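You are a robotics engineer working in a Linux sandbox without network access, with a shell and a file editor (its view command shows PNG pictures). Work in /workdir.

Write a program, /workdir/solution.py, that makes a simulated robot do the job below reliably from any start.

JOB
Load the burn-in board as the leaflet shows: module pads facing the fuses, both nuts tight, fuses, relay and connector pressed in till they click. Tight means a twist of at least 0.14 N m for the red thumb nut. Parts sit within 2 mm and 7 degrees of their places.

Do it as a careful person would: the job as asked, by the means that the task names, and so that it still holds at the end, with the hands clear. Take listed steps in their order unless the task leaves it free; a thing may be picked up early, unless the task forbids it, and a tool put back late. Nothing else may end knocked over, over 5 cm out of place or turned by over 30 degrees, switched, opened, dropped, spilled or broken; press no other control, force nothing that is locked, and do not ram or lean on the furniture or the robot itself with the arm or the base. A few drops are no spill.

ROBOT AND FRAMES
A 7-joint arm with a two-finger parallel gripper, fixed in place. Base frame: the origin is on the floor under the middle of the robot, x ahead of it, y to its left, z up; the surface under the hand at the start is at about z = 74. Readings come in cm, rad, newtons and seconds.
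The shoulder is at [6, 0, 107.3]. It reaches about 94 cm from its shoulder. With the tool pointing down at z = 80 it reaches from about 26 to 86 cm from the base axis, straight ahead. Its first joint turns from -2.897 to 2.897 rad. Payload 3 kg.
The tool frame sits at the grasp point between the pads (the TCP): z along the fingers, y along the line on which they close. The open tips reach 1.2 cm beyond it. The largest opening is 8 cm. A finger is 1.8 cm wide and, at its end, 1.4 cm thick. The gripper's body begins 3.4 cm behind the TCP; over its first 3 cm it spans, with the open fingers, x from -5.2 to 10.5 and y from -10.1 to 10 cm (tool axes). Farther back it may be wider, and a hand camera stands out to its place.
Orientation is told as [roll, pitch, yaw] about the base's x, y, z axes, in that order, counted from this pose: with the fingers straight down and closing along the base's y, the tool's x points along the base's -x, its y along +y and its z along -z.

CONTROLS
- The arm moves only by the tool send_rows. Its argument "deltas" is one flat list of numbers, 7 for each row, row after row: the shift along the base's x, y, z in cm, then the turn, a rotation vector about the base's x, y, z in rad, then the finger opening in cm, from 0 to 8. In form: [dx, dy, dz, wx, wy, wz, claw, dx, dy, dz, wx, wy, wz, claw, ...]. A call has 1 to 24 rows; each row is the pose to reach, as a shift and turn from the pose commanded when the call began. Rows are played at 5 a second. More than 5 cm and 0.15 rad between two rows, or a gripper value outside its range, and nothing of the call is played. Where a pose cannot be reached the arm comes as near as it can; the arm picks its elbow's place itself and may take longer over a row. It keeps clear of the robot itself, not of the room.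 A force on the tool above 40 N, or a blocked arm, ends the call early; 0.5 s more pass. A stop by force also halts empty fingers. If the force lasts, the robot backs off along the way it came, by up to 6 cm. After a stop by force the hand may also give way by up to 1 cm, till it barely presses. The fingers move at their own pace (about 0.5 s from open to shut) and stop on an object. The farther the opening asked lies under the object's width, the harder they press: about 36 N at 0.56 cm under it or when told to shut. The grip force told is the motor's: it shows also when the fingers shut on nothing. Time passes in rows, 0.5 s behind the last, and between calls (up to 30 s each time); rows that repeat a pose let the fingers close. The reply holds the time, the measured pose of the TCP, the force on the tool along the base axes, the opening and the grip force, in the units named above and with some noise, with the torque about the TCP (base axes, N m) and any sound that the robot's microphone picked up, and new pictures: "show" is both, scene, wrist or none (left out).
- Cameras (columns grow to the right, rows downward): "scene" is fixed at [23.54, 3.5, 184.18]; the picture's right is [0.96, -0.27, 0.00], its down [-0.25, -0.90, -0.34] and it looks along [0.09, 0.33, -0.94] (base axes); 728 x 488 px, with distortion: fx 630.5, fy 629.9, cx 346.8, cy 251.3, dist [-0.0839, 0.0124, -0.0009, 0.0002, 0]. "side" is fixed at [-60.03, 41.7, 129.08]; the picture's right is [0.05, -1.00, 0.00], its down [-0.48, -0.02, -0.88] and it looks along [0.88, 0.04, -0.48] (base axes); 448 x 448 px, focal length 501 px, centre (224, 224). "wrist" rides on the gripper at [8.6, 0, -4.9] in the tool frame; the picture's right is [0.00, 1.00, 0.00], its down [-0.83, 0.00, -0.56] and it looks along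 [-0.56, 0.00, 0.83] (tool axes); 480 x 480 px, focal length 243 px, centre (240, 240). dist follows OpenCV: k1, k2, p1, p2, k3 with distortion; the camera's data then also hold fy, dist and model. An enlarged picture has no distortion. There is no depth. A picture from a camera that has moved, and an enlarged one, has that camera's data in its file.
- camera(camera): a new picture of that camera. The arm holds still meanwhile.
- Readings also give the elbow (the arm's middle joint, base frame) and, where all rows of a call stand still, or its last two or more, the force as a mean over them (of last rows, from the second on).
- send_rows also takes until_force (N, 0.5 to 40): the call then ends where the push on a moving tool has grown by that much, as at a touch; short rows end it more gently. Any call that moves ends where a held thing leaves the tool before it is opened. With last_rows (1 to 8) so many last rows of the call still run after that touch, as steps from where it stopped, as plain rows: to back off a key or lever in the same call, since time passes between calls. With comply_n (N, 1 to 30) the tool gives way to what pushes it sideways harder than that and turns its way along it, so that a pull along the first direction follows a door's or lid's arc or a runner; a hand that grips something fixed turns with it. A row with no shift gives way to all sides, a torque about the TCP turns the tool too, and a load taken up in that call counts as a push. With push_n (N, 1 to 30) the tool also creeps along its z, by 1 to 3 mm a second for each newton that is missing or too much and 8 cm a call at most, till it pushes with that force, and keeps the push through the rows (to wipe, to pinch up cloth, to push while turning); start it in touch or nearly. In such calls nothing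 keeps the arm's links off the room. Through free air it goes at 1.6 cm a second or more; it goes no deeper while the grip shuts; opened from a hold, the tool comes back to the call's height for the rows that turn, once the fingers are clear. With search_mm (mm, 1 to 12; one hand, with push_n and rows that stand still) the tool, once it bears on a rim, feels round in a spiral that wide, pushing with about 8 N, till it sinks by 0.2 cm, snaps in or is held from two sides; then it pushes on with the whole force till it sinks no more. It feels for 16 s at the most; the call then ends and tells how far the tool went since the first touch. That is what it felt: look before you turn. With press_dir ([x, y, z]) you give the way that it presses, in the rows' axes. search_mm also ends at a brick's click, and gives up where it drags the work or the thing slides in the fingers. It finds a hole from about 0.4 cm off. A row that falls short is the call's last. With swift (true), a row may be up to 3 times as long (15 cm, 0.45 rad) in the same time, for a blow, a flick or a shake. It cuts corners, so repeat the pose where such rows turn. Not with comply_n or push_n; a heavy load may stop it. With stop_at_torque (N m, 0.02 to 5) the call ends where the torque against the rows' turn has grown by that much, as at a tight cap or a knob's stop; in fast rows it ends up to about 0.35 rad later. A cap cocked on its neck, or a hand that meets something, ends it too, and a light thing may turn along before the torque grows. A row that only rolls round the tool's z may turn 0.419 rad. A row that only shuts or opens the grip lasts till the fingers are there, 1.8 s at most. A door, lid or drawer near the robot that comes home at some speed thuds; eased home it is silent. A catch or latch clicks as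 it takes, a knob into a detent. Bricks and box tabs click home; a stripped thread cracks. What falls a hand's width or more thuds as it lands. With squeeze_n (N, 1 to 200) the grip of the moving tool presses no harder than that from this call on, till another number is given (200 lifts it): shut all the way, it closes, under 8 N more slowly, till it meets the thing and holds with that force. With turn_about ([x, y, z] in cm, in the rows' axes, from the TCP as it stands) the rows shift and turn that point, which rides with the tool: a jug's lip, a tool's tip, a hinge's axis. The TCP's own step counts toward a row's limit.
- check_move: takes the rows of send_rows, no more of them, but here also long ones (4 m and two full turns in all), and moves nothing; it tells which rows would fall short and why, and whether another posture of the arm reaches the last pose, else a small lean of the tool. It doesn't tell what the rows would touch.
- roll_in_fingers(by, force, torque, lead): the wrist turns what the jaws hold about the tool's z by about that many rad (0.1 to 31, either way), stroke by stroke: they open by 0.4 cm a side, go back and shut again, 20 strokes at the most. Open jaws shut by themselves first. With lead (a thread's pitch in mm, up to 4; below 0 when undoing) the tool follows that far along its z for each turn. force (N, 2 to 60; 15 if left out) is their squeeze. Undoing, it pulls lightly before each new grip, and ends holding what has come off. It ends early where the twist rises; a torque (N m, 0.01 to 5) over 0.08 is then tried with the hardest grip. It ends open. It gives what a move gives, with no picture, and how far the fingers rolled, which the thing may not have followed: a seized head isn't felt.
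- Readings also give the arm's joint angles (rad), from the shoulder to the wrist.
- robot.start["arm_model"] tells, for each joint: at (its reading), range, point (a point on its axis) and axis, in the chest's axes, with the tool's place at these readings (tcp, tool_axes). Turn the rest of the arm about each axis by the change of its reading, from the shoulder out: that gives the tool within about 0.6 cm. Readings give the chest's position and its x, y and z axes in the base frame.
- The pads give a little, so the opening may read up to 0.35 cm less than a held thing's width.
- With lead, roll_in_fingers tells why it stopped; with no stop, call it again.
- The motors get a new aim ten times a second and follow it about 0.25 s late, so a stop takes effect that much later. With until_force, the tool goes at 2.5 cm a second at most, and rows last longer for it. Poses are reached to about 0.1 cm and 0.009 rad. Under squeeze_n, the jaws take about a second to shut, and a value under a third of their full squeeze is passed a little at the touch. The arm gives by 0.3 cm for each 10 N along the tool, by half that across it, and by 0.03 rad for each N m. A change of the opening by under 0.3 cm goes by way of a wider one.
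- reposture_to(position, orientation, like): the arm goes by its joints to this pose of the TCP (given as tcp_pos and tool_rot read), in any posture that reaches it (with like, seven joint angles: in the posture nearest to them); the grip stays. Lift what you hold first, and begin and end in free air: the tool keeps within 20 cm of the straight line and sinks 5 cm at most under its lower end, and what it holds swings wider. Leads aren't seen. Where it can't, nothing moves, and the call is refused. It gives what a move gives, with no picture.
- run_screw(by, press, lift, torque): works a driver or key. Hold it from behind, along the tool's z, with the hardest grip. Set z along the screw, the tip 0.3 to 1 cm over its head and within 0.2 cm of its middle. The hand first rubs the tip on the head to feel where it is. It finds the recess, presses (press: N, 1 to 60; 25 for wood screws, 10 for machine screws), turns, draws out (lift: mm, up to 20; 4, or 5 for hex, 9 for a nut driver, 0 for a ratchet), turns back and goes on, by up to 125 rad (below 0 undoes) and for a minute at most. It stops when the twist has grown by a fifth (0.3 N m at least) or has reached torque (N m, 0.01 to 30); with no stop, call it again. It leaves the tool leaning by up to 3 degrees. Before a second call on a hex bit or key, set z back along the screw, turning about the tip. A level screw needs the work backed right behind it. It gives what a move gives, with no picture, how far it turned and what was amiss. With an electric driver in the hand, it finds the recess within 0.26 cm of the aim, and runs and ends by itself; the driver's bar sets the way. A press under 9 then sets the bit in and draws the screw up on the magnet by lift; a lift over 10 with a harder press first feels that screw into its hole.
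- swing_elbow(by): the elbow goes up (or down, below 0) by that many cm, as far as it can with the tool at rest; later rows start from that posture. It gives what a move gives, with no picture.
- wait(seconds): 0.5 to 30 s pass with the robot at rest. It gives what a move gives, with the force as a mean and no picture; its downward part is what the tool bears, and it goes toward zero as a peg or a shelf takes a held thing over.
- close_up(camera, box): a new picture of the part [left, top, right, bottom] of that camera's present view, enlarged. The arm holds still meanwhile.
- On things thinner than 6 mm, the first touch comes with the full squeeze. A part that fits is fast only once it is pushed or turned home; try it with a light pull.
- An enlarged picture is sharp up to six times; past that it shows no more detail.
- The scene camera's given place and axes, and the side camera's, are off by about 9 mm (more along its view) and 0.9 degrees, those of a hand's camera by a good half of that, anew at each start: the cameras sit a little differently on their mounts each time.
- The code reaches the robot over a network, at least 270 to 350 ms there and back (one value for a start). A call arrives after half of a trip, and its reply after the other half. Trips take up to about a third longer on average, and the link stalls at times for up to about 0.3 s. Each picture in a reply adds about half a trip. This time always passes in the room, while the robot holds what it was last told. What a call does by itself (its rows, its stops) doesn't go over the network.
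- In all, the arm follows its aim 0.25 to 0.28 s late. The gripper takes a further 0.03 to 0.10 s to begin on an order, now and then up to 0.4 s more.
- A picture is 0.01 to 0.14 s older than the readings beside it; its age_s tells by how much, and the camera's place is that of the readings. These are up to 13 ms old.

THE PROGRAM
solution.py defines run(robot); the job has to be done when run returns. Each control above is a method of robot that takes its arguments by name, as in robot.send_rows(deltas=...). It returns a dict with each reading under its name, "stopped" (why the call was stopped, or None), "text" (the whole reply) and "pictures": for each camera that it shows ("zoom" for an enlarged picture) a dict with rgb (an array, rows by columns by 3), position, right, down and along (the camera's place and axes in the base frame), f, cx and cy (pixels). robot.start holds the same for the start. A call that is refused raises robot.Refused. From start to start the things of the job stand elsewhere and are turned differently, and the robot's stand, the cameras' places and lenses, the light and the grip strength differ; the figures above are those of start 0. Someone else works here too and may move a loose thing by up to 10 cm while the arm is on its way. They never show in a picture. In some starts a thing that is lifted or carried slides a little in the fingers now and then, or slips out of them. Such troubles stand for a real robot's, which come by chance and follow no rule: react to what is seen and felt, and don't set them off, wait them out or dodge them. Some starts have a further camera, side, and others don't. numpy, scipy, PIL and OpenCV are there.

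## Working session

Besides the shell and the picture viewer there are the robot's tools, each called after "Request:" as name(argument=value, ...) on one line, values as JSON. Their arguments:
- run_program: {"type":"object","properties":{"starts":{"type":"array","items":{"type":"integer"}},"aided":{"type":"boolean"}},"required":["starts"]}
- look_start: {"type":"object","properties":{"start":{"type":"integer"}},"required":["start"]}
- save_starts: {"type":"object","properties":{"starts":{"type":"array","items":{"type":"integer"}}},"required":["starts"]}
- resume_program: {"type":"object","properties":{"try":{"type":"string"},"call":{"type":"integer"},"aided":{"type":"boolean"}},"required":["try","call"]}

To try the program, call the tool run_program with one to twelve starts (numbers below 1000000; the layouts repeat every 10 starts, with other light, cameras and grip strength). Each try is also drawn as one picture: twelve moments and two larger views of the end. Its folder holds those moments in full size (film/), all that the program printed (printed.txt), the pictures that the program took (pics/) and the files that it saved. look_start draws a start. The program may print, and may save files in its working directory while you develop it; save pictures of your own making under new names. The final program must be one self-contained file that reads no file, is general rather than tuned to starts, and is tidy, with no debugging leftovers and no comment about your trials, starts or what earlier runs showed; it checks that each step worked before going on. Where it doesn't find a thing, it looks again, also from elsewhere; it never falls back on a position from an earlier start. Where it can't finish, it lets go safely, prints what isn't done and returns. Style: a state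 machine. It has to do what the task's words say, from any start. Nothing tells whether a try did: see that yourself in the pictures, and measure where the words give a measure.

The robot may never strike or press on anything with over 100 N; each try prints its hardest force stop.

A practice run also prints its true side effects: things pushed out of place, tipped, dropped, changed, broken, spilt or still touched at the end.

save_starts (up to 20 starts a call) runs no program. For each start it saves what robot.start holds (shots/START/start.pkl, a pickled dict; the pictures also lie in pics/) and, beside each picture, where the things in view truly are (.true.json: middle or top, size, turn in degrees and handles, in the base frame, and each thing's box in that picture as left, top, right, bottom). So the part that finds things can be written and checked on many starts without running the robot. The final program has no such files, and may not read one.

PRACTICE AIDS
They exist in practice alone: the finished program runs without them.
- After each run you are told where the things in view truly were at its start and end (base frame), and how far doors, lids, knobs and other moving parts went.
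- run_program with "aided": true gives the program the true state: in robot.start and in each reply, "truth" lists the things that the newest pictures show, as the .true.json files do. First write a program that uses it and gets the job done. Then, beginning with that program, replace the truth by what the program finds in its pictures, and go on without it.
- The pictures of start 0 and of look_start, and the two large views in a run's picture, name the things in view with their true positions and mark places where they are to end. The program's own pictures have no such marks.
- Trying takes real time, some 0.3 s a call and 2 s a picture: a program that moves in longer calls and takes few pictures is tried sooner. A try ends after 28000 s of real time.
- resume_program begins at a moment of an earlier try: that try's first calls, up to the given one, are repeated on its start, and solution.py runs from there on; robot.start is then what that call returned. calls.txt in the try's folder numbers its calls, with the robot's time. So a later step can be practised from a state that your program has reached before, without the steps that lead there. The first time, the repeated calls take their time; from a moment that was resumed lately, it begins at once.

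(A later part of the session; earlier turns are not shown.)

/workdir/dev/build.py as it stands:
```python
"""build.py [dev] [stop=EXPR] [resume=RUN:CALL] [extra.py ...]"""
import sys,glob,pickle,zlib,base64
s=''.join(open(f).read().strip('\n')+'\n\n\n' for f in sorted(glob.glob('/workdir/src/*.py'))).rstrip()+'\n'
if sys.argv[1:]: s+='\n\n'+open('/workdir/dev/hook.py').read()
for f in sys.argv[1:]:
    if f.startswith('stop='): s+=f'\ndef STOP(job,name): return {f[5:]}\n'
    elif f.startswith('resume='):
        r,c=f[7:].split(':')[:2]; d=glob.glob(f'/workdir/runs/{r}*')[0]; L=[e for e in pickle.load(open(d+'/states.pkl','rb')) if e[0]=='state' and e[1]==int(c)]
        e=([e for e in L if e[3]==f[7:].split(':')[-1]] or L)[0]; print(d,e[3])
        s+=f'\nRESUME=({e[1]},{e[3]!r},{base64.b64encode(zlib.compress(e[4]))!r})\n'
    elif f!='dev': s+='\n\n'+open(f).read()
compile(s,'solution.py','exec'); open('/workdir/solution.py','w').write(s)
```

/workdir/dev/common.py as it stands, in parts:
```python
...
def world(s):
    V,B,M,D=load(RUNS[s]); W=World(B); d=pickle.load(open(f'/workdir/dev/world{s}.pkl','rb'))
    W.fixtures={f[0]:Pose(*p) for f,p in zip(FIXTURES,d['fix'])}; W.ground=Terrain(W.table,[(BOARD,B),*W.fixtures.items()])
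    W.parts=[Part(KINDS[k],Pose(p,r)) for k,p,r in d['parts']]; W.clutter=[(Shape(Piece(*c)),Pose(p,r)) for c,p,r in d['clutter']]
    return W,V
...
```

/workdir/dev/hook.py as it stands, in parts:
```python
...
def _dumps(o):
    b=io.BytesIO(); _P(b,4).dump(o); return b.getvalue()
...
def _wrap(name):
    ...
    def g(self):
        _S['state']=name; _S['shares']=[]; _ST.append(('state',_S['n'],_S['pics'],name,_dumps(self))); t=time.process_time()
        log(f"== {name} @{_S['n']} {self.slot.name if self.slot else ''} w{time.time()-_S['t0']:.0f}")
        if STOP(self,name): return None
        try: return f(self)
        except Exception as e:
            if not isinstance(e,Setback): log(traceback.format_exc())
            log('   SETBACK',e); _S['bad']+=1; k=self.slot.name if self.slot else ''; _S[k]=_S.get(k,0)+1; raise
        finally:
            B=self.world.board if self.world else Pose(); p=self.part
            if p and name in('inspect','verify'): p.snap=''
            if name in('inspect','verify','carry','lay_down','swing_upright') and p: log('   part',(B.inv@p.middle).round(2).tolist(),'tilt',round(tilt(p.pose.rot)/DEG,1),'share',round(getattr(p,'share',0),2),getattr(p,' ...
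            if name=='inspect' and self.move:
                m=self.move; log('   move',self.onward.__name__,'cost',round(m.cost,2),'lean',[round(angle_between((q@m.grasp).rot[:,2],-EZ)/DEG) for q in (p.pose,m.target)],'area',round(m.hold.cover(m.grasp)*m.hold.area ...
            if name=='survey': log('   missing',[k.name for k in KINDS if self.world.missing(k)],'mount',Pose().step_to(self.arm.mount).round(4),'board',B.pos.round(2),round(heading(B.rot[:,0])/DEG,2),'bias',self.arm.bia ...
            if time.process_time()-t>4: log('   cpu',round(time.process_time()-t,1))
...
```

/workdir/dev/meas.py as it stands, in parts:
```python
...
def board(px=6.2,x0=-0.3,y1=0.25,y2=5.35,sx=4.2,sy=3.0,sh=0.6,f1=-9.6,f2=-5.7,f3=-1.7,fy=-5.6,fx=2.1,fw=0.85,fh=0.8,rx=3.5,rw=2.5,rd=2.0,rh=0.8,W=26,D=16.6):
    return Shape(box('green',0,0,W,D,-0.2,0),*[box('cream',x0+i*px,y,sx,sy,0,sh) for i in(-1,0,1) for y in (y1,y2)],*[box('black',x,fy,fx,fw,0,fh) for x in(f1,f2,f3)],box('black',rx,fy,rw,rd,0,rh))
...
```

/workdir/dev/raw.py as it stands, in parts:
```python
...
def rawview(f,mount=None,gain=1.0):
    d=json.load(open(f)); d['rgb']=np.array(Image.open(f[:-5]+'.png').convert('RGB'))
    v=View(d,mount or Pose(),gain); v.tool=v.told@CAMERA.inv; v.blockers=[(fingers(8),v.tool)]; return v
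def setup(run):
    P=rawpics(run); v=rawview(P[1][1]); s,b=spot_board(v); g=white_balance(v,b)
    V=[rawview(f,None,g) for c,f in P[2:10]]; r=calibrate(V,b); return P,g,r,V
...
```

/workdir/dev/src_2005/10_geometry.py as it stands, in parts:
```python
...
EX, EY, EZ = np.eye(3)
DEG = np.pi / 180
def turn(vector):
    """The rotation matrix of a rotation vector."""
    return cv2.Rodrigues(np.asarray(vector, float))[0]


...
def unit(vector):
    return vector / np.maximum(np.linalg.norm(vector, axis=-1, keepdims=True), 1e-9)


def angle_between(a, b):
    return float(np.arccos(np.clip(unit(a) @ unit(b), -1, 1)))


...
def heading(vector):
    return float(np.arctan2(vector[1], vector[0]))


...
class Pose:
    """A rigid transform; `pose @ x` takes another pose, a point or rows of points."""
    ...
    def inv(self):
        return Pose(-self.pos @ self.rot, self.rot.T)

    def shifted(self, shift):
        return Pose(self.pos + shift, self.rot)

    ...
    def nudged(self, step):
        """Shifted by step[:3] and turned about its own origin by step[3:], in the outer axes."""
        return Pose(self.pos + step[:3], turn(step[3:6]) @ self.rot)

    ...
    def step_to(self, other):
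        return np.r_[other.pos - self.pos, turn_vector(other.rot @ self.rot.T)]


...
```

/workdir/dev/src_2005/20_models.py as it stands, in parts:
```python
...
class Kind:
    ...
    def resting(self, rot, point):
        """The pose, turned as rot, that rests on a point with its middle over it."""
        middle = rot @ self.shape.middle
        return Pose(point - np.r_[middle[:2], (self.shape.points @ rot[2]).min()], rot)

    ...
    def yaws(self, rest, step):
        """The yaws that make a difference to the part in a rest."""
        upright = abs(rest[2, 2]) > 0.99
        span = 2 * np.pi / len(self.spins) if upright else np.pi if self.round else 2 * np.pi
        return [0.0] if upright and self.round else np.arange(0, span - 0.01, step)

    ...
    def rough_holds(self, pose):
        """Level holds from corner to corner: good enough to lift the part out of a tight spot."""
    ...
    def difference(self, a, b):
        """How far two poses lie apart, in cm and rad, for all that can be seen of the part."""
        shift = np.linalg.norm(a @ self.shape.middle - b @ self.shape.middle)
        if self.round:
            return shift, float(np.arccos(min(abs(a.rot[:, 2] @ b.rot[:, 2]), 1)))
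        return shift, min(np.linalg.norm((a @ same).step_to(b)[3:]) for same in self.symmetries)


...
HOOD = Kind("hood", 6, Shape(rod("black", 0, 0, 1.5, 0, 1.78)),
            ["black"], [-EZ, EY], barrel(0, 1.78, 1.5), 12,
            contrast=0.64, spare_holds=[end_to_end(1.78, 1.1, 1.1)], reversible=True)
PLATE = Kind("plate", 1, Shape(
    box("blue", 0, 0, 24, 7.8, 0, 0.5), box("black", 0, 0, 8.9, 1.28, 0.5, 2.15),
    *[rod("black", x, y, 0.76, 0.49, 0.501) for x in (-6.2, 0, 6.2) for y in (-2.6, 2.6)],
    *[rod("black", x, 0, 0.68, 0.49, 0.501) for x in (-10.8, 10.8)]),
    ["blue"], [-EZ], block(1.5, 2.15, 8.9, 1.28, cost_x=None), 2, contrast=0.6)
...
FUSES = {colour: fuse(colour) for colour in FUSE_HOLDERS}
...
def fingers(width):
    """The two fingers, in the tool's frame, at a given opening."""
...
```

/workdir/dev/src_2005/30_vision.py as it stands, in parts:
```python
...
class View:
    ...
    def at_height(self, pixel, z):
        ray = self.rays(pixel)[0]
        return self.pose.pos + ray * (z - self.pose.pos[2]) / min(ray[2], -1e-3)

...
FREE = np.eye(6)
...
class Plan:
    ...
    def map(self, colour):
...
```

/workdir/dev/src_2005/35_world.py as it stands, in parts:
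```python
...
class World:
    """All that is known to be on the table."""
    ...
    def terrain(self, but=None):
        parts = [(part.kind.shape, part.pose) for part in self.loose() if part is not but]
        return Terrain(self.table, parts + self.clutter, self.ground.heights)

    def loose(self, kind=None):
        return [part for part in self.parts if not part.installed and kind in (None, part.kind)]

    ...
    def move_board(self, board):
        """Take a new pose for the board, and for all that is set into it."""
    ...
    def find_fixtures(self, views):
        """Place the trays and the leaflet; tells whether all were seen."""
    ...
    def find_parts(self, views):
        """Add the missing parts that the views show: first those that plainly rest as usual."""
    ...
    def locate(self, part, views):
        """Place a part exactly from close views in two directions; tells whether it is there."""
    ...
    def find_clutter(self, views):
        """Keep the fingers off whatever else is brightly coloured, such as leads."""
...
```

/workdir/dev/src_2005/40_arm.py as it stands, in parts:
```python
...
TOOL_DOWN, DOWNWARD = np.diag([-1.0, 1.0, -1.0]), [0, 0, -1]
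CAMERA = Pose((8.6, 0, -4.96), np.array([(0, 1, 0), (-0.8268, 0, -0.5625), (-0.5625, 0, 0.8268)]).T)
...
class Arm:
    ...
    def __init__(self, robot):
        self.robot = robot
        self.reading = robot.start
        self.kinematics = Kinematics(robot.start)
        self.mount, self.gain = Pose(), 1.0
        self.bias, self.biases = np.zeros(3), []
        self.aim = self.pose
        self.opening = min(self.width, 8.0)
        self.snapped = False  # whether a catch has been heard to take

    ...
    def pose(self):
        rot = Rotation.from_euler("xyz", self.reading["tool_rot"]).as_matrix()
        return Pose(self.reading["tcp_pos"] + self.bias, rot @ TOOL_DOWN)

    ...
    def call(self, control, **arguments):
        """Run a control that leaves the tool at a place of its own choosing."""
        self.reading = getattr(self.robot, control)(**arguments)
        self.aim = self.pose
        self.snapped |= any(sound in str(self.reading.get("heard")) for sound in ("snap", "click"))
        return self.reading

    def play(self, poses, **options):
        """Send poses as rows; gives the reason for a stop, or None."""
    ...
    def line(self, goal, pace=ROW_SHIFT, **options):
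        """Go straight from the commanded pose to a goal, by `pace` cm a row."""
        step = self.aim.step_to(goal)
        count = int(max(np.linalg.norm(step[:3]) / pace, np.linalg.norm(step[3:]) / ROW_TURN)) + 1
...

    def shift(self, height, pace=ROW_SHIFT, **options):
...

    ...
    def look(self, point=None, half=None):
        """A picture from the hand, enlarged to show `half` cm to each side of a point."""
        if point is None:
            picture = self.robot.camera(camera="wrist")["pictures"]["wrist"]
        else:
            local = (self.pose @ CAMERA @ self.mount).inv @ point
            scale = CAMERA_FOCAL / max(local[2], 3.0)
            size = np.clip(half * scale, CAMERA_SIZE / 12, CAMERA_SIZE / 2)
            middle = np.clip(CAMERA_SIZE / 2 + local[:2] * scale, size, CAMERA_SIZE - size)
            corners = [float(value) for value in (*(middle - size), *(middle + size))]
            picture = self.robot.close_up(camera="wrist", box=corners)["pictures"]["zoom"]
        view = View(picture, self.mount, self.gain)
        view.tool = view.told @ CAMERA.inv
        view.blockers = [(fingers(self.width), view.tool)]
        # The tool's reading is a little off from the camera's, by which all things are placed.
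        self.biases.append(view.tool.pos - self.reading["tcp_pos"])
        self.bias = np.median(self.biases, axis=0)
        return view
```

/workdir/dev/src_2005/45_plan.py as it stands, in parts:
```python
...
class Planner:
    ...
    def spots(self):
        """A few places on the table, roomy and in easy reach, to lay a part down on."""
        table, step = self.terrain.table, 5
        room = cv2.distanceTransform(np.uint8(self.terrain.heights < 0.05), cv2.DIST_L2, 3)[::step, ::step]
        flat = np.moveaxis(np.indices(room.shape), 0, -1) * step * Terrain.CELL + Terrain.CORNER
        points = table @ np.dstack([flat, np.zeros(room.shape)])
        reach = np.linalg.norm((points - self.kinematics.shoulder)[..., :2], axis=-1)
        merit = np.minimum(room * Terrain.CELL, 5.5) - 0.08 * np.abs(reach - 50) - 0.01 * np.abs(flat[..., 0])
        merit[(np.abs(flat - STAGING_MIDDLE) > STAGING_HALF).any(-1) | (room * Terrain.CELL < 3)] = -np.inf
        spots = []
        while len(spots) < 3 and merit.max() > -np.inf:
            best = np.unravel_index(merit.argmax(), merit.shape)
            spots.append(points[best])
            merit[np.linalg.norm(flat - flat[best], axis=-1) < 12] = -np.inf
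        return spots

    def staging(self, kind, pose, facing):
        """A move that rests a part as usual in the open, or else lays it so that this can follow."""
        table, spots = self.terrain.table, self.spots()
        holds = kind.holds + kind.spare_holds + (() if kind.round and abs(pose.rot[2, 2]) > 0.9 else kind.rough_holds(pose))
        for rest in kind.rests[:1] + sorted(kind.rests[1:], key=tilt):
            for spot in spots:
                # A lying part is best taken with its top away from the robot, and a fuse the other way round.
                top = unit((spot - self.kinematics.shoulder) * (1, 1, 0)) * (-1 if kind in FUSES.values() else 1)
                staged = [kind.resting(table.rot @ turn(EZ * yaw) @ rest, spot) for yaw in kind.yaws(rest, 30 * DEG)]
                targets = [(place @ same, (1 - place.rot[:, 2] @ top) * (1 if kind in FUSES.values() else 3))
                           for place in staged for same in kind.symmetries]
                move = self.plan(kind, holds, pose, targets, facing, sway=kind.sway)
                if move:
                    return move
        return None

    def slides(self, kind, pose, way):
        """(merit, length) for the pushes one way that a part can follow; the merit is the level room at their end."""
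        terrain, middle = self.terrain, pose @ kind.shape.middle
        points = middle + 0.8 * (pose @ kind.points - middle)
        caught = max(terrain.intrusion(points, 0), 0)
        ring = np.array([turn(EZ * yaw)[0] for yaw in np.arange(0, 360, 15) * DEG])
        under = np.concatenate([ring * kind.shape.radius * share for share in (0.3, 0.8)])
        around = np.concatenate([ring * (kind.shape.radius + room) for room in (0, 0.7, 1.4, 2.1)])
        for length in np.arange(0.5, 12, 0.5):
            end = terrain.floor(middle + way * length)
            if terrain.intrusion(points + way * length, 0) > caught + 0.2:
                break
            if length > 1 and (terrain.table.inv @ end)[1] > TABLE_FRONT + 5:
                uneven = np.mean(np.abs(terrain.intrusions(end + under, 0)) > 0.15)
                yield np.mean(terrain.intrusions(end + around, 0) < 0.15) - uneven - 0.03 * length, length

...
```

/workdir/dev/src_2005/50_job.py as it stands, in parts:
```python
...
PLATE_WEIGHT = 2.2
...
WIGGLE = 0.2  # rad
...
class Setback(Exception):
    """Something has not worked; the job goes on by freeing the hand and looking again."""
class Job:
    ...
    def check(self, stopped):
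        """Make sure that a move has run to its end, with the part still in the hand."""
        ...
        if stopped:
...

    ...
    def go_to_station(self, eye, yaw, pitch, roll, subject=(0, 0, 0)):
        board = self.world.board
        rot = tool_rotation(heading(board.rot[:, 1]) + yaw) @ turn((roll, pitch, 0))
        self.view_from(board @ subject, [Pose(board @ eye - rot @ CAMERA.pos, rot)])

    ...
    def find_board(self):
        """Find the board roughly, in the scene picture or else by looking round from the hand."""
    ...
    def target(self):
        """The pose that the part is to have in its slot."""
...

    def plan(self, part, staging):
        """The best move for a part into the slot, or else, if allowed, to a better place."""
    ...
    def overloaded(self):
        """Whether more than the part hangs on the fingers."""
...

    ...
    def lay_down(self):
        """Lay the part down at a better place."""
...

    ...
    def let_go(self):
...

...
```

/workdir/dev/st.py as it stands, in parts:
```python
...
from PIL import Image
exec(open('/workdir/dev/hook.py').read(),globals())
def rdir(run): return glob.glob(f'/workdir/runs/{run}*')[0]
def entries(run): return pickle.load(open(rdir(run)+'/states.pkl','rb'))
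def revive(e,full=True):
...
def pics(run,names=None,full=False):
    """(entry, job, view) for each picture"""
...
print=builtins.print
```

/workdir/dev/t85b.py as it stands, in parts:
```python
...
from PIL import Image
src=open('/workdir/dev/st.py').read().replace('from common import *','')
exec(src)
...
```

```bash
cd /workdir && python3 - <<'EOF'
p='src/40_arm.py'; s=open(p).read()
def sub(a,b):
    global s
    assert s.count(a)==1,a; s=s.replace(a,b)
sub('''        self.mount, self.gain = Pose(), 1.0
        self.bias, self.biases = np.zeros(3), []
''','''        self.camera, self.bias, self.ties = CAMERA, np.zeros(3), []
        self.mount, self.gain = Pose(), 1.0
''')
sub("(self.pose @ CAMERA @ self.mount)","(self.pose @ self.camera @ self.mount)")
sub('''        view.tool = view.told @ CAMERA.inv
        view.blockers = [(fingers(self.width), view.tool)]
        # The tool's reading is a little off from the camera's, by which all things are placed.
        self.biases.append(view.tool.pos - self.reading["tcp_pos"])
        self.bias = np.median(self.biases, axis=0)
        return view
''','''        self.tie(view.told)
        view.tool = view.told @ self.camera.inv
        view.blockers = [(fingers(self.width), view.tool)]
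        return view

    def tie(self, told):
        """Work out, from all the pictures so far, the camera's told pose on the tool and the bias of the tool's reading."""
        rot = self.pose.rot
        self.ties.append((np.c_[rot, np.eye(3)], told.pos - self.reading["tcp_pos"], rot.T @ told.rot))
        slopes, gaps, rots = map(np.array, zip(*self.ties))
        x = least_squares(lambda x: np.r_[(slopes @ x - gaps).ravel(), x[3:]], np.r_[self.camera.pos, self.bias],
                          loss="soft_l1", f_scale=0.03).x
        self.camera, self.bias = Pose(x[:3], Rotation.from_matrix(rots).mean().as_matrix()), x[3:]
''')
open(p,'w').write(s)
p='src/50_job.py'; s=open(p).read()
sub("rot @ CAMERA.pos, rot)","rot @ self.arm.camera.pos, rot)")
open(p,'w').write(s)
p='dev/st.py'; s=open(p).read()
sub("v.tool=v.told@CAMERA.inv","v.tool=v.told@getattr(j.arm,'camera',CAMERA).inv")
open(p,'w').write(s)
p='dev/hook.py'; s=open(p).read()
sub("'bias',self.arm.bias.round(3)","'bias',self.arm.bias.round(3),'camera',CAMERA.step_to(self.arm.camera).round(4)")
open(p,'w').write(s)
EOF
cd dev && export PYTHONPATH=$PYTHONPATH:. && cat > t92.py <<'EOF'
from st import *
import time
for run in sys.argv[1:]:
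    A=object.__new__(Arm); A.camera,A.bias,A.ties=CAMERA,np.zeros(3),[]; errs=[];old=[]
    for k,(e,j,v) in enumerate(pics(run)):
        if k==0: continue
        A.reading=j.arm.reading; t=time.process_time(); A.tie(v.told); t=time.process_time()-t
        if k in(1,9,30,120): print(run,k,CAMERA.step_to(A.camera).round(3),A.bias.round(3),round(t,3))
        if k>20: errs.append(A.pose.step_to(v.told@A.camera.inv)); old.append(j.arm.pose.step_to(v.tool))
    print('   new',np.sqrt(np.mean(np.square(errs),0)).round(4),'old',np.sqrt(np.mean(np.square(old),0)).round(4))
EOF
python3 t92.py 054_start154 052_start142 052_start149
cat > t93.py <<'EOF'
from raw import *
P,g,r,V=setup('053_start648'); F=dict(P); mount,board=r
e=[e for e in entries('052_start638') if e[0]=='state' and e[3]=='inspect' and revive(e,False).slot.name=='hood 6'][0]; j=revive(e)
W=j.world; W.move_board(board); view=lambda c: rawview(F[c],mount,g)
first=[c for c,f in P[10:21]]; print(first)
W0=World(board); W0.find_fixtures([view(c) for c in first]); show=lambda W:[((W.board.inv@p.pos).round(1).tolist(),round((heading(p.rot[:,0])-heading(W.board.rot[:,0]))/DEG,1)) for p in W.fixtures.values()]
print('first',show(W0)); W.fixtures=W0.fixtures
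views=[view(c) for c in (311,312,314,315,316,317,318,320,321,322,323,324)]
W.find_board(views[0]); print(W.find_fixtures(views),'later',show(W)); W.parts=[p for p in W.parts if p.installed]; W.find_parts(views); W.find_clutter(views)
p=j.part=W.loose(HOOD)[0]; B=W.board
j.world=W
for a,b in ((341,343),(357,359),(374,376),(390,392),(406,408),(418,420),(447,449),(463,465)):
    va,vb=view(a),view(b); p.pose=p.pose.shifted(va.at_height(va.size/2,74.8)-p.middle) if a==357 else p.pose
    if a==341: p.pose=p.pose.shifted(va.at_height(va.size/2,75.3)-p.middle)
    ok=W.locate(p,[va,vb]); j.arm.aim=vb.tool; m=j.plan(p,True)
    print(a,ok,(B.inv@p.middle).round(2),'axis',(p.pose.rot[:,2]@B.rot).round(2),m and (j.onward.__name__,round(m.cost,2),[round(angle_between((q@m.grasp).rot[:,2],-EZ)/DEG) for q in (p.pose,m.target)],(B.inv@m.target.pos).round(1),(m.target.rot[:,2]@B.rot).round(2)),[(B.inv@s).round(1).tolist()[:2] for s in j.planner.spots()])
    if a==357: pickle.dump(_dumps(j),open('/tmp/j648.pkl','wb'))
EOF
python3 t93.py
```

```text
054_start154 1 [0.198 0.023 0.475 0.002 0.002 0.001] [ 0. -0.  0.] 0.004
054_start154 9 [0.206 0.003 0.513 0.    0.001 0.001] [ 0.009 -0.003  0.029] 0.002
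054_start154 30 [ 0.215 -0.012  0.5   -0.001  0.001  0.001] [ 0.023 -0.013  0.023] 0.002
   new [0.02  0.02  0.024 0.001 0.001 0.001] old [0.246 0.169 0.053 0.001 0.001 0.001]
052_start142 1 [-0.016  0.065 -0.019  0.001 -0.001  0.001] [ 0. -0.  0.] 0.003
052_start142 9 [-0.009  0.001  0.043  0.001 -0.     0.001] [0.016 0.028 0.044] 0.002
052_start142 30 [-0.012  0.026  0.069  0.001  0.     0.001] [0.019 0.019 0.068] 0.002
052_start142 120 [-0.002  0.004  0.085  0.     0.     0.001] [0.033 0.034 0.088] 0.002
   new [0.026 0.023 0.02  0.001 0.001 0.001] old [0.028 0.025 0.021 0.001 0.001 0.002]
052_start149 1 [ 0.063  0.03   0.03   0.002  0.001 -0.   ] [ 0. -0. -0.] 0.002
052_start149 9 [-0.001  0.012  0.055  0.001  0.001 -0.   ] [-0.023  0.011  0.025] 0.002
052_start149 30 [-0.001 -0.005  0.077 -0.     0.001 -0.   ] [-0.022  0.02   0.057] 0.002
052_start149 120 [-0.005  0.001  0.094 -0.     0.001 -0.   ] [-0.02   0.016  0.074] 0.002
   new [0.022 0.027 0.023 0.001 0.001 0.001] old [0.025 0.029 0.024 0.001 0.002 0.002]
[23, 25, 26, 27, 28, 29, 31, 32, 33, 34, 35]
first [([-25.5, -1.4, -1.4], -0.0), ([28.8, -1.5, -1.4], -12.0), ([-4.2, 18.0, -0.9], 3.2)]
True later [([-29.3, -17.1, -1.4], 37.6), ([28.8, -1.4, -1.4], -11.8), ([-4.3, 18.0, -0.9], 3.3)]
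341 True [-35.78  -7.19  -0.17] axis [-0.82 -0.58  0.  ] ('lay_down', np.float64(0.45), [0, 0], array([-19.9,  -4.9,  -0.7]), array([-0.,  1.,  0.])) [[-19.9, -4.0], [-19.4, 8.0], [-11.8, -14.5]]
357 True [-19.38  -3.35  -0.72] axis [-0. -1. -0.] ('lay_down', np.float64(0.34), [0, 0], array([-19.9,  -3.1,  -0.7]), array([ 0., -1.,  0.])) [[-19.9, -4.0], [-19.4, 8.0], [-11.8, -14.5]]Traceback (most recent call last):
  File "/workdir/dev/t93.py", line 17, in <module>
    if a==357: pickle.dump(_dumps(j),open('/tmp/j648.pkl','wb'))
                           ^^^^^^
NameError: name '_dumps' is not defined
```

```bash
cd /workdir && python3 - <<'EOF'
p='src/40_arm.py'; s=open(p).read()
def sub(a,b):
    global s
    assert s.count(a)==1,a; s=s.replace(a,b)
sub("np.c_[rot, np.eye(3)], told.pos","np.c_[rot, EX, EY], told.pos")
sub("np.r_[self.camera.pos, self.bias],","np.r_[self.camera.pos, 0, 0],")
sub(".mean().as_matrix()), x[3:]",".mean().as_matrix()), np.r_[x[3:], 0]")
open(p,'w').write(s)
EOF
sed -n '/def overloaded/,/def lay_down/p' src/50_job.py; sed -n 244,266p runs/053_start648/calls.txt | tr '\n' ';'; echo; sed -n 287,299p runs/053_start648/calls.txt | tr '\n' ';'; cd dev; export PYTHONPATH=$PYTHONPATH:.; python3 t92.py 054_start154 052_start142; python3 - <<'EOF'
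from raw import *
P,g,r,V=setup('053_start648'); F=dict(P); mount,board=r
for c in (242,244,246,265,287,298):
    v=rawview(F[c],mount,g); print(c,(board.inv@v.at_height(v.size/2,75.3)).round(1),(board.inv@v.tool.pos).round(1))
EOF
cd ..; dev/c.sh 052_start638 "== work_loose" "== choose" 170 | head -24
```

```text
    def overloaded(self):
        """Whether more than the part hangs on the fingers."""
        arm, weight = self.arm, EZ * PLATE_WEIGHT * (self.part.kind is PLATE)
        if np.linalg.norm(arm.force + weight) < 1.4:
            return False
        arm.call("wait", seconds=0.5)
        return np.linalg.norm(arm.force + weight) > 1.2

    def work_loose(self):
        """Free a part that has caught on its tray by twisting it to and fro, and lay it in the open."""
        arm, part = self.arm, self.part
        twists = np.outer(np.sin(np.arange(1, 17) * np.pi / 4), FREE[5]) * (WIGGLE if part.kind.round else WIGGLE / 8)
        arm.line(self.taken_at, 0.5, until_force=8)
        for _ in range(3):
            arm.play([arm.aim.nudged(twist) for twist in twists], push_n=5, press_dir=DOWNWARD)
            self.check(arm.shift(0.7, 0.3))
            self.check(arm.play([arm.aim.nudged(twist) for twist in twists]))
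            for _ in range(2):
                arm.shift(-1.2, 0.3, until_force=6)
                self.check(arm.shift(0.7, 0.3))
                if not self.overloaded():
                    self.check(arm.shift(2.0, 0.7))
                    self.move = self.move._replace(target=part.kind.resting(part.pose.rot, self.planner.spots()[0]))
                    return self.lay_down
            arm.shift(-1.2, 0.3, until_force=6)
        self.let_go()
        raise Setback("the part is caught on something")

    def lay_down(self):
244 380.5 s close_up;245 382.1 s send_rows;246 382.5 s close_up;247 384.2 s send_rows;248 385.4 s send_rows;249 386.4 s send_rows;250 388.0 s send_rows;251 389.4 s send_rows;252 390.6 s send_rows;253 392.0 s send_rows;254 393.3 s wait;255 395.1 s send_rows;256 399.4 s send_rows;257 400.8 s send_rows;258 404.8 s send_rows;259 406.3 s send_rows;260 407.7 s send_rows;261 409.1 s send_rows;262 411.4 s send_rows;263 413.8 s send_rows;264 415.9 s send_rows;265 416.2 s camera;266 416.7 s close_up;
287 448.1 s close_up;288 449.7 s send_rows;289 450.0 s close_up;290 451.9 s send_rows;291 453.3 s send_rows;292 454.3 s send_rows;293 456.1 s send_rows;294 457.3 s send_rows;295 458.3 s send_rows;296 460.7 s send_rows;297 463.0 s send_rows;298 463.3 s camera;299 463.7 s close_up;054_start154 1 [0.198 0.023 0.475 0.002 0.002 0.001] [-0.  0.  0.] 0.004
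054_start154 9 [0.208 0.003 0.485 0.    0.001 0.001] [ 0.008 -0.003  0.   ] 0.002
054_start154 30 [ 0.217 -0.014  0.477 -0.001  0.001  0.001] [ 0.021 -0.011  0.   ] 0.002
   new [0.02  0.019 0.024 0.001 0.001 0.001] old [0.246 0.169 0.053 0.001 0.001 0.001]
052_start142 1 [-0.016  0.065 -0.019  0.001 -0.001  0.001] [-0.  0.  0.] 0.002
052_start142 9 [-0.005  0.001  0.002  0.001 -0.     0.001] [0.016 0.027 0.   ] 0.002
052_start142 30 [-0.006  0.026  0.002  0.001  0.     0.001] [0.018 0.015 0.   ] 0.003
052_start142 120 [-0.     0.002 -0.003  0.     0.     0.001] [0.031 0.035 0.   ] 0.002
   new [0.027 0.023 0.021 0.001 0.001 0.001] old [0.028 0.025 0.021 0.001 0.001 0.002]
242 [-6.2  2.7 -0.2] [-6.1  0.1  8.8]
244 [-26.5   9.1  -0.2] [-32.5  12.3  10.7]
246 [-26.7   9.1  -0.2] [-26.4   8.9   5.3]
265 [-47.8  -3.9  -0.2] [-38.1 -12.7  26.6]
287 [-36.6  -8.9  -0.2] [-43.6  -8.9  10.3]
298 [-45.8   0.8  -0.2] [-36.7  -8.8  26.7]
== work_loose @288 hood 6 w431
 289 t449 r4 [-0.1,0.07,-1.78] u8 -> [-26.55,9.14,1.19] F [1.4,0.4,-2.9] w 1.4 T [0.03,0.05,0.03] 
 290 t453 r16 P5} -> [-26.55,9.12,0.92] F [-0.2,-1.6,4.0] w 1.41 T [0.02,0.06,-0.2] 
 291 t454 r3 [0.0,0.0,0.7] -> [-26.56,9.13,1.25] F [-0.7,0.6,-2.4] w 1.4 T [0.03,0.1,-0.18] 
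 292 t458 r16 -> [-26.59,9.13,1.26] F [-0.6,1.1,-2.9] w 1.42 T [0.04,0.18,-0.24] 
 293 t460 r5 [0.0,0.0,-1.2] u6 -> [-26.51,9.14,0.93] F [1.2,-1.1,-1.2] w 1.44 T [-0.15,0.26,-0.01] 5: TOUCH 
 294 t462 r3 [0.0,0.0,0.7] -> [-26.53,9.07,1.58] F [-0.8,1.1,-2.6] w 1.4 T [-0.02,0.16,-0.17] 
 295 t463 wait {'seconds': 0.5} -> [-26.52,9.07,1.57] F [-0.1,0.6,-1.7] w 1.43 T [-0.24,0.29,0.1] 
 296 t465 r5 [0.0,0.0,-1.2] u6 -> [-26.62,9.14,1.03] F [-2.6,1.6,-0.4] w 1.4 T [0.02,-0.1,-0.04] 5: TOUCH 
 297 t466 r3 [0.0,0.0,0.7] -> [-26.53,9.12,1.64] F [-0.4,0.1,-3.0] w 1.4 T [0.02,-0.05,-0.17] 
 298 t468 wait {'seconds': 0.5} -> [-26.51,9.14,1.78] F [-0.4,0.0,-2.2] w 1.4 T [0.01,0.0,0.02] 
 299 t469 r5 [0.0,0.0,-1.2] u6 -> [-26.54,9.19,1.2] F [-0.1,-0.9,0.7] w 1.39 T [0.01,0.0,-0.01] 5: TOUCH 
 300 t474 r16 P5} -> [-26.54,9.26,1.17] F [-1.8,0.1,5.4] w 1.39 T [0.01,0.01,-0.02] 
 301 t475 r3 [0.0,0.0,0.7] -> [-26.51,9.09,1.61] F [-0.3,0.0,-0.2] w 1.39 T [0.0,-0.02,0.0] 
 302 t479 r16 -> [-26.58,9.15,1.65] F [-0.4,0.1,-0.4] w 1.39 T [0.0,0.0,0.01] 
 303 t481 r5 [0.0,0.0,-1.2] u6 -> [-26.55,9.2,1.2] F [0.3,-0.7,0.1] w 1.39 T [0.01,-0.02,-0.01] 4: TOUCH 
 304 t482 r3 [0.0,0.0,0.7] -> [-26.52,9.1,1.85] F [0.1,-0.5,-0.8] w 1.39 T [-0.02,-0.02,-0.03] 
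 305 t484 r3 [0.0,0.0,2.0] -> [-26.56,9.13,3.89] F [-0.4,-0.7,0.5] w 1.39 T [0.01,0.02,-0.01] 
== lay_down @305 hood 6 w458
 306 t486 r8 [-13.44,-26.2,-0.81] -> [-39.94,-16.93,3.07] F [-0.2,-0.1,-0.8] w 1.39 
 307 t488 r4 [-0.04,-0.07,-1.98] u3 -> [-40.0,-17.1,1.15] F [-0.0,-0.3,-0.3] w 1.39 
 308 t491 r16 [0.0,0.0,-1.5] u2 -> [-39.98,-17.18,0.43] F [0.4,0.3,-0.1] w 1.39 10: TOUCH 
 309 t492 r1 -> [-39.99,-17.02,0.4] F [0.0,-0.1,-0.4] w 2.18 
 310 t494 r5 [0.0,0.0,5.5] -> [-39.87,-17.17,6.02] F [0.5,-0.6,-0.1] w 2.18 
```

```bash
cd /workdir && python3 - <<'EOF'
def sub(a,b):
    global s
    assert s.count(a)==1,a; s=s.replace(a,b)
def between(a,b,new):
    global s
    i=s.index(a); j=s.index(b,i); s=s[:i]+new+s[j:]
p='src/50_job.py'; s=open(p).read()
sub('''        self.check(arm.shift(2.0, 0.7))
        self.misses = 0
        return self.work_loose if self.overloaded() else self.onward
''','''        free = self.comes_free(2.0)
        self.misses = 0
        return self.onward if free else self.work_loose
''')
between("    def overloaded(self):","    def lay_down(self):",'''    def comes_free(self, height):
        """Lift the part and weigh it; tells whether nothing else hangs on the fingers."""
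        arm, weight = self.arm, EZ * PLATE_WEIGHT * (self.part.kind is PLATE)
        self.check(arm.shift(height, height / 2.5))
        self.check(arm.call("wait", seconds=0.7)["stopped"])
        return np.linalg.norm(arm.force + weight) < 1.2

    def work_loose(self):
        """Free a part that has caught on its tray by twisting it to and fro, and lay it in the open."""
        arm, part = self.arm, self.part
        twists = np.outer(np.sin(np.arange(1, 17) * np.pi / 4), FREE[5]) * (WIGGLE if part.kind.round else WIGGLE / 8)

        def lower():
            arm.shift(self.taken_at.pos[2] - 0.7 - arm.aim.pos[2], 0.3, until_force=6)

        arm.line(self.taken_at, 0.5, until_force=8)
        for _ in range(4):
            arm.play([arm.aim.nudged(twist) for twist in twists], push_n=5, press_dir=DOWNWARD)
            self.check(arm.shift(0.7, 0.3))
            self.check(arm.play([arm.aim.nudged(twist) for twist in twists]))
            for _ in range(2):
                lower()
                if self.comes_free(0.7) and self.comes_free(2.0):
                    self.move = self.move._replace(target=part.kind.resting(part.pose.rot, self.planner.spots()[0]))
                    return self.lay_down
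            lower()
        self.let_go()
        raise Setback("the part is caught on something")

''')
open(p,'w').write(s)
p='src/45_plan.py'; s=open(p).read()
sub("len(spots) < 3","len(spots) < 4")
between("    def staging(self, kind, pose, facing):","    def slides(self",'''    def laying(self, kind, pose, facing, rest, spot):
        """The best move that lays a part on a spot in a given rest, and the pose that it settles in; or None."""
        holds = kind.holds + kind.spare_holds + (() if kind.round and abs(pose.rot[2, 2]) > 0.9 else kind.rough_holds(pose))
        # A lying part is best taken with its top away from the robot, and a fuse the other way round.
        top = unit((spot - self.kinematics.shoulder) * (1, 1, 0)) * (-1 if kind in FUSES.values() else 1)
        places = [kind.resting(self.terrain.table.rot @ turn(EZ * yaw) @ rest, spot) for yaw in kind.yaws(rest, 30 * DEG)]
        targets = [(place @ same, (1 - place.rot[:, 2] @ top) * (1 if kind in FUSES.values() else 3))
                   for place in places for same in kind.symmetries]
        move = self.plan(kind, holds, pose, targets, facing, sway=kind.sway)
        return move and (move, min((place for place, _ in targets), key=lambda place: -np.sum(place.rot * move.target.rot)))

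    def staging(self, kind, pose, facing):
        """A move that rests a part as usual in the open, or else lays it so that this can follow."""
        usual, moves = kind.rests[0], []
        for rest, spot in product([usual, *sorted(kind.rests[1:], key=tilt)], self.spots()):
            move, settled = self.laying(kind, pose, facing, rest, spot) or (None, None)
            if move and (rest is usual or self.laying(kind, settled, facing, usual, spot)):
                return move
            moves += [move] if move else []
            if len(moves) == 6:
                break
        return next(iter(moves), None)

''')
open(p,'w').write(s)
EOF
python3 dev/build.py; cd dev; export PYTHONPATH=$PYTHONPATH:.; cat common.py | head -8; sed -i 's/    if a==357: pickle.*//; s/j.arm.aim=vb.tool; m=j.plan(p,True)/j.arm.aim=vb.tool; t=time.time(); m=j.plan(p,True); print(round(time.time()-t,1),end=" ")/; s/,(374,376),(390,392),(406,408),(418,420),(447,449),(463,465)/,(406,408),(463,465)/; s/^from raw import \*/from raw import *\nimport time/' t93.py; python3 t93.py
cat > t94.py <<'EOF'
# staging: new plan vs. the one that the run made
from st import *
import time
for run in sys.argv[1:]:
    E=[e for e in entries(run) if e[0]=='state']
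    for e in E:
        if e[3]!='pick': continue
        j=revive(e,False)
        if j.onward.__name__!='lay_down' or j.part.kind.difference(j.move.target,j.part.kind.resting(j.move.target.rot,j.move.target.pos))[0]<-1: continue
        usual=lambda m:max((m.target@s).rot[2]@j.part.kind.rests[0][2] for s in j.part.kind.symmetries)>.75
        if usual(j.move): continue
        j=revive(e); old=j.move; t=time.time(); m=j.plan(j.part,True); B=j.world.board
        print(run[-3:],e[1],j.part.kind.name,round(time.time()-t,1),'s',(B.inv@j.part.middle).round().tolist()[:2],'old',(B.inv@old.target.pos).round().tolist()[:2],round(old.cost,1),'new',m and ((B.inv@m.target.pos).round().tolist()[:2],round(float(m.cost),1),usual(m)),flush=True)
EOF
(timeout 100 python3 t94.py 052_start145 052_start140 052_start141 052_start142 052_start143 > /tmp/a.txt 2>&1 &); timeout 100 python3 t94.py 052_start144 052_start146 052_start147 052_start149 052_start638; sleep 3; cat /tmp/a.txt
```

```text
import sys,pickle,glob,numpy as np,cv2
sys.path.insert(0,'/workdir/dev')
from mont import mont
for _f in sorted(glob.glob('/workdir/src/*.py')): exec(compile(open(_f).read(),_f,'exec'),globals())
np.set_printoptions(precision=3,suppress=True,linewidth=160)
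def draw(view,things,reach=None,col=(255,0,255)):
    im=np.clip(view.rgb,0,255).astype('u1').copy()
    for shape,pose in things:
[23, 25, 26, 27, 28, 29, 31, 32, 33, 34, 35]
first [([-25.5, -1.4, -1.4], -0.0), ([28.8, -1.5, -1.4], -12.0), ([-4.2, 18.0, -0.9], 3.2)]
True later [([-29.3, -17.1, -1.4], 37.6), ([28.8, -1.4, -1.4], -11.8), ([-4.3, 18.0, -0.9], 3.3)]
11.4 341 True [-35.78  -7.19  -0.17] axis [-0.82 -0.58  0.  ] ('lay_down', np.float64(0.17), [0, 0], array([-18.9,   7.3,  -0.7]), array([-0.5 ,  0.87,  0.  ])) [[-19.9, -4.0], [-19.4, 8.0], [-11.8, -14.5], [48.2, -16.9]]
13.0 357 True [-19.38  -3.35  -0.72] axis [-0. -1. -0.] ('lay_down', np.float64(0.05), [0, 0], array([-19.8,   8.8,  -0.7]), array([ 0.5 , -0.87,  0.  ])) [[-19.9, -4.0], [-19.4, 8.0], [-11.8, -14.5], [48.2, -16.9]]
13.7 406 True [-19.61  -3.6   -0.72] axis [ 0.02 -1.   -0.  ] ('lay_down', np.float64(0.05), [0, 0], array([-19.8,   8.8,  -0.7]), array([ 0.5 , -0.87,  0.  ])) [[-19.9, -4.0], [-19.4, 8.0], [-11.8, -14.5], [48.2, -16.9]]
12.5 463 True [-19.1   -3.54  -0.72] axis [ 0.01 -1.    0.  ] ('lay_down', np.float64(0.05), [0, 0], array([-19.8,   8.8,  -0.7]), array([ 0.5 , -0.87,  0.  ])) [[-19.9, -4.0], [-19.4, 8.0], [-11.8, -14.5], [48.2, -16.9]]
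144 289 hood 7.8 s [4.0, -3.0] old [48.0, -5.0] 1.6 new ([48.0, -5.0], 1.6, np.False_)
144 785 red fuse 6.0 s [-3.0, -6.0] old [48.0, -5.0] 0.7 new ([48.0, -5.0], 0.7, np.False_)
144 885 relay 5.4 s [6.0, -6.0] old [47.0, -7.0] 0.4 new ([47.0, -7.0], 0.4, np.False_)
146 379 nut 6.9 s [12.0, -13.0] old [15.0, -14.0] 4.7 new ([15.0, -14.0], 4.7, np.False_)
146 499 nut 5.9 s [11.0, 3.0] old [-9.0, -14.0] 4.4 new ([-9.0, -14.0], 4.4, np.False_)
147 332 nut 0.8 s [43.0, -11.0] old [48.0, -8.0] 3.8 new ([48.0, -8.0], 3.8, np.False_)
147 450 nut 2.4 s [11.0, 3.0] old [48.0, -8.0] 3.7 new ([48.0, -8.0], 3.7, np.False_)
147 769 connector 7.7 s [7.0, -8.0] old [48.0, -7.0] 3.2 new ([48.0, -7.0], 3.2, np.False_)
147 783 connector 3.8 s [-6.0, -11.0] old [47.0, -8.0] 0.2 new ([47.0, -8.0], 0.2, np.False_)
149 311 nut 1.4 s [46.0, -5.0] old [48.0, -1.0] 3.7 new ([48.0, -1.0], 3.7, np.False_)
149 435 nut 2.3 s [11.0, 3.0] old [48.0, -0.0] 3.7 new ([48.0, -0.0], 3.7, np.False_)
149 661 orange fuse 5.6 s [-7.0, -6.0] old [48.0, 1.0] 0.6 new ([48.0, 1.0], 0.6, np.False_)
145 305 module 2.9 s [-21.0, -7.0] old [-8.0, -17.0] 3.5 new ([-8.0, -17.0], 3.5, np.False_)
145 485 hood 10.5 s [-6.0, -11.0] old [-6.0, -15.0] 0.9 new ([47.0, -18.0], 1.5, np.False_)
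145 500 hood 12.8 s [-6.0, -14.0] old [-6.0, -15.0] 0.0 new ([47.0, -18.0], 0.6, np.False_)
145 573 nut 2.0 s [46.0, -8.0] old [-5.0, -15.0] 2.6 new ([-5.0, -15.0], 2.6, np.False_)
145 682 nut 2.6 s [-11.0, 3.0] old [-5.0, -15.0] 2.5 new ([-5.0, -15.0], 2.5, np.False_)
140 305 nut 4.8 s [0.0, 12.0] old [48.0, -14.0] 3.2 new ([48.0, -14.0], 3.2, np.False_)
140 366 nut 2.5 s [48.0, -14.0] old [48.0, -15.0] 4.2 new ([48.0, -15.0], 4.2, np.False_)
140 419 nut 3.5 s [11.0, 3.0] old [49.0, -14.0] 4.2 new ([49.0, -14.0], 4.2, np.False_)
140 722 red fuse 6.2 s [-3.0, -6.0] old [49.0, -13.0] 1.2 new ([49.0, -13.0], 1.2, np.False_)
141 754 connector 3.3 s [18.0, 9.0] old [47.0, -11.0] 2.2 new ([47.0, -11.0], 2.2, np.False_)
142 664 relay 5.3 s [6.0, -6.0] old [47.0, -15.0] 0.4 new ([47.0, -15.0], 0.4, np.False_)
```

```bash
cd /workdir; python3 dev/build.py; wc -l solution.py; awk 'length>124' solution.py | head; python3 -m pyflakes solution.py 2>/dev/null | head; ls runs | tail -3
```

```text
2290 solution.py
053_start165
053_start648
054_start154
```

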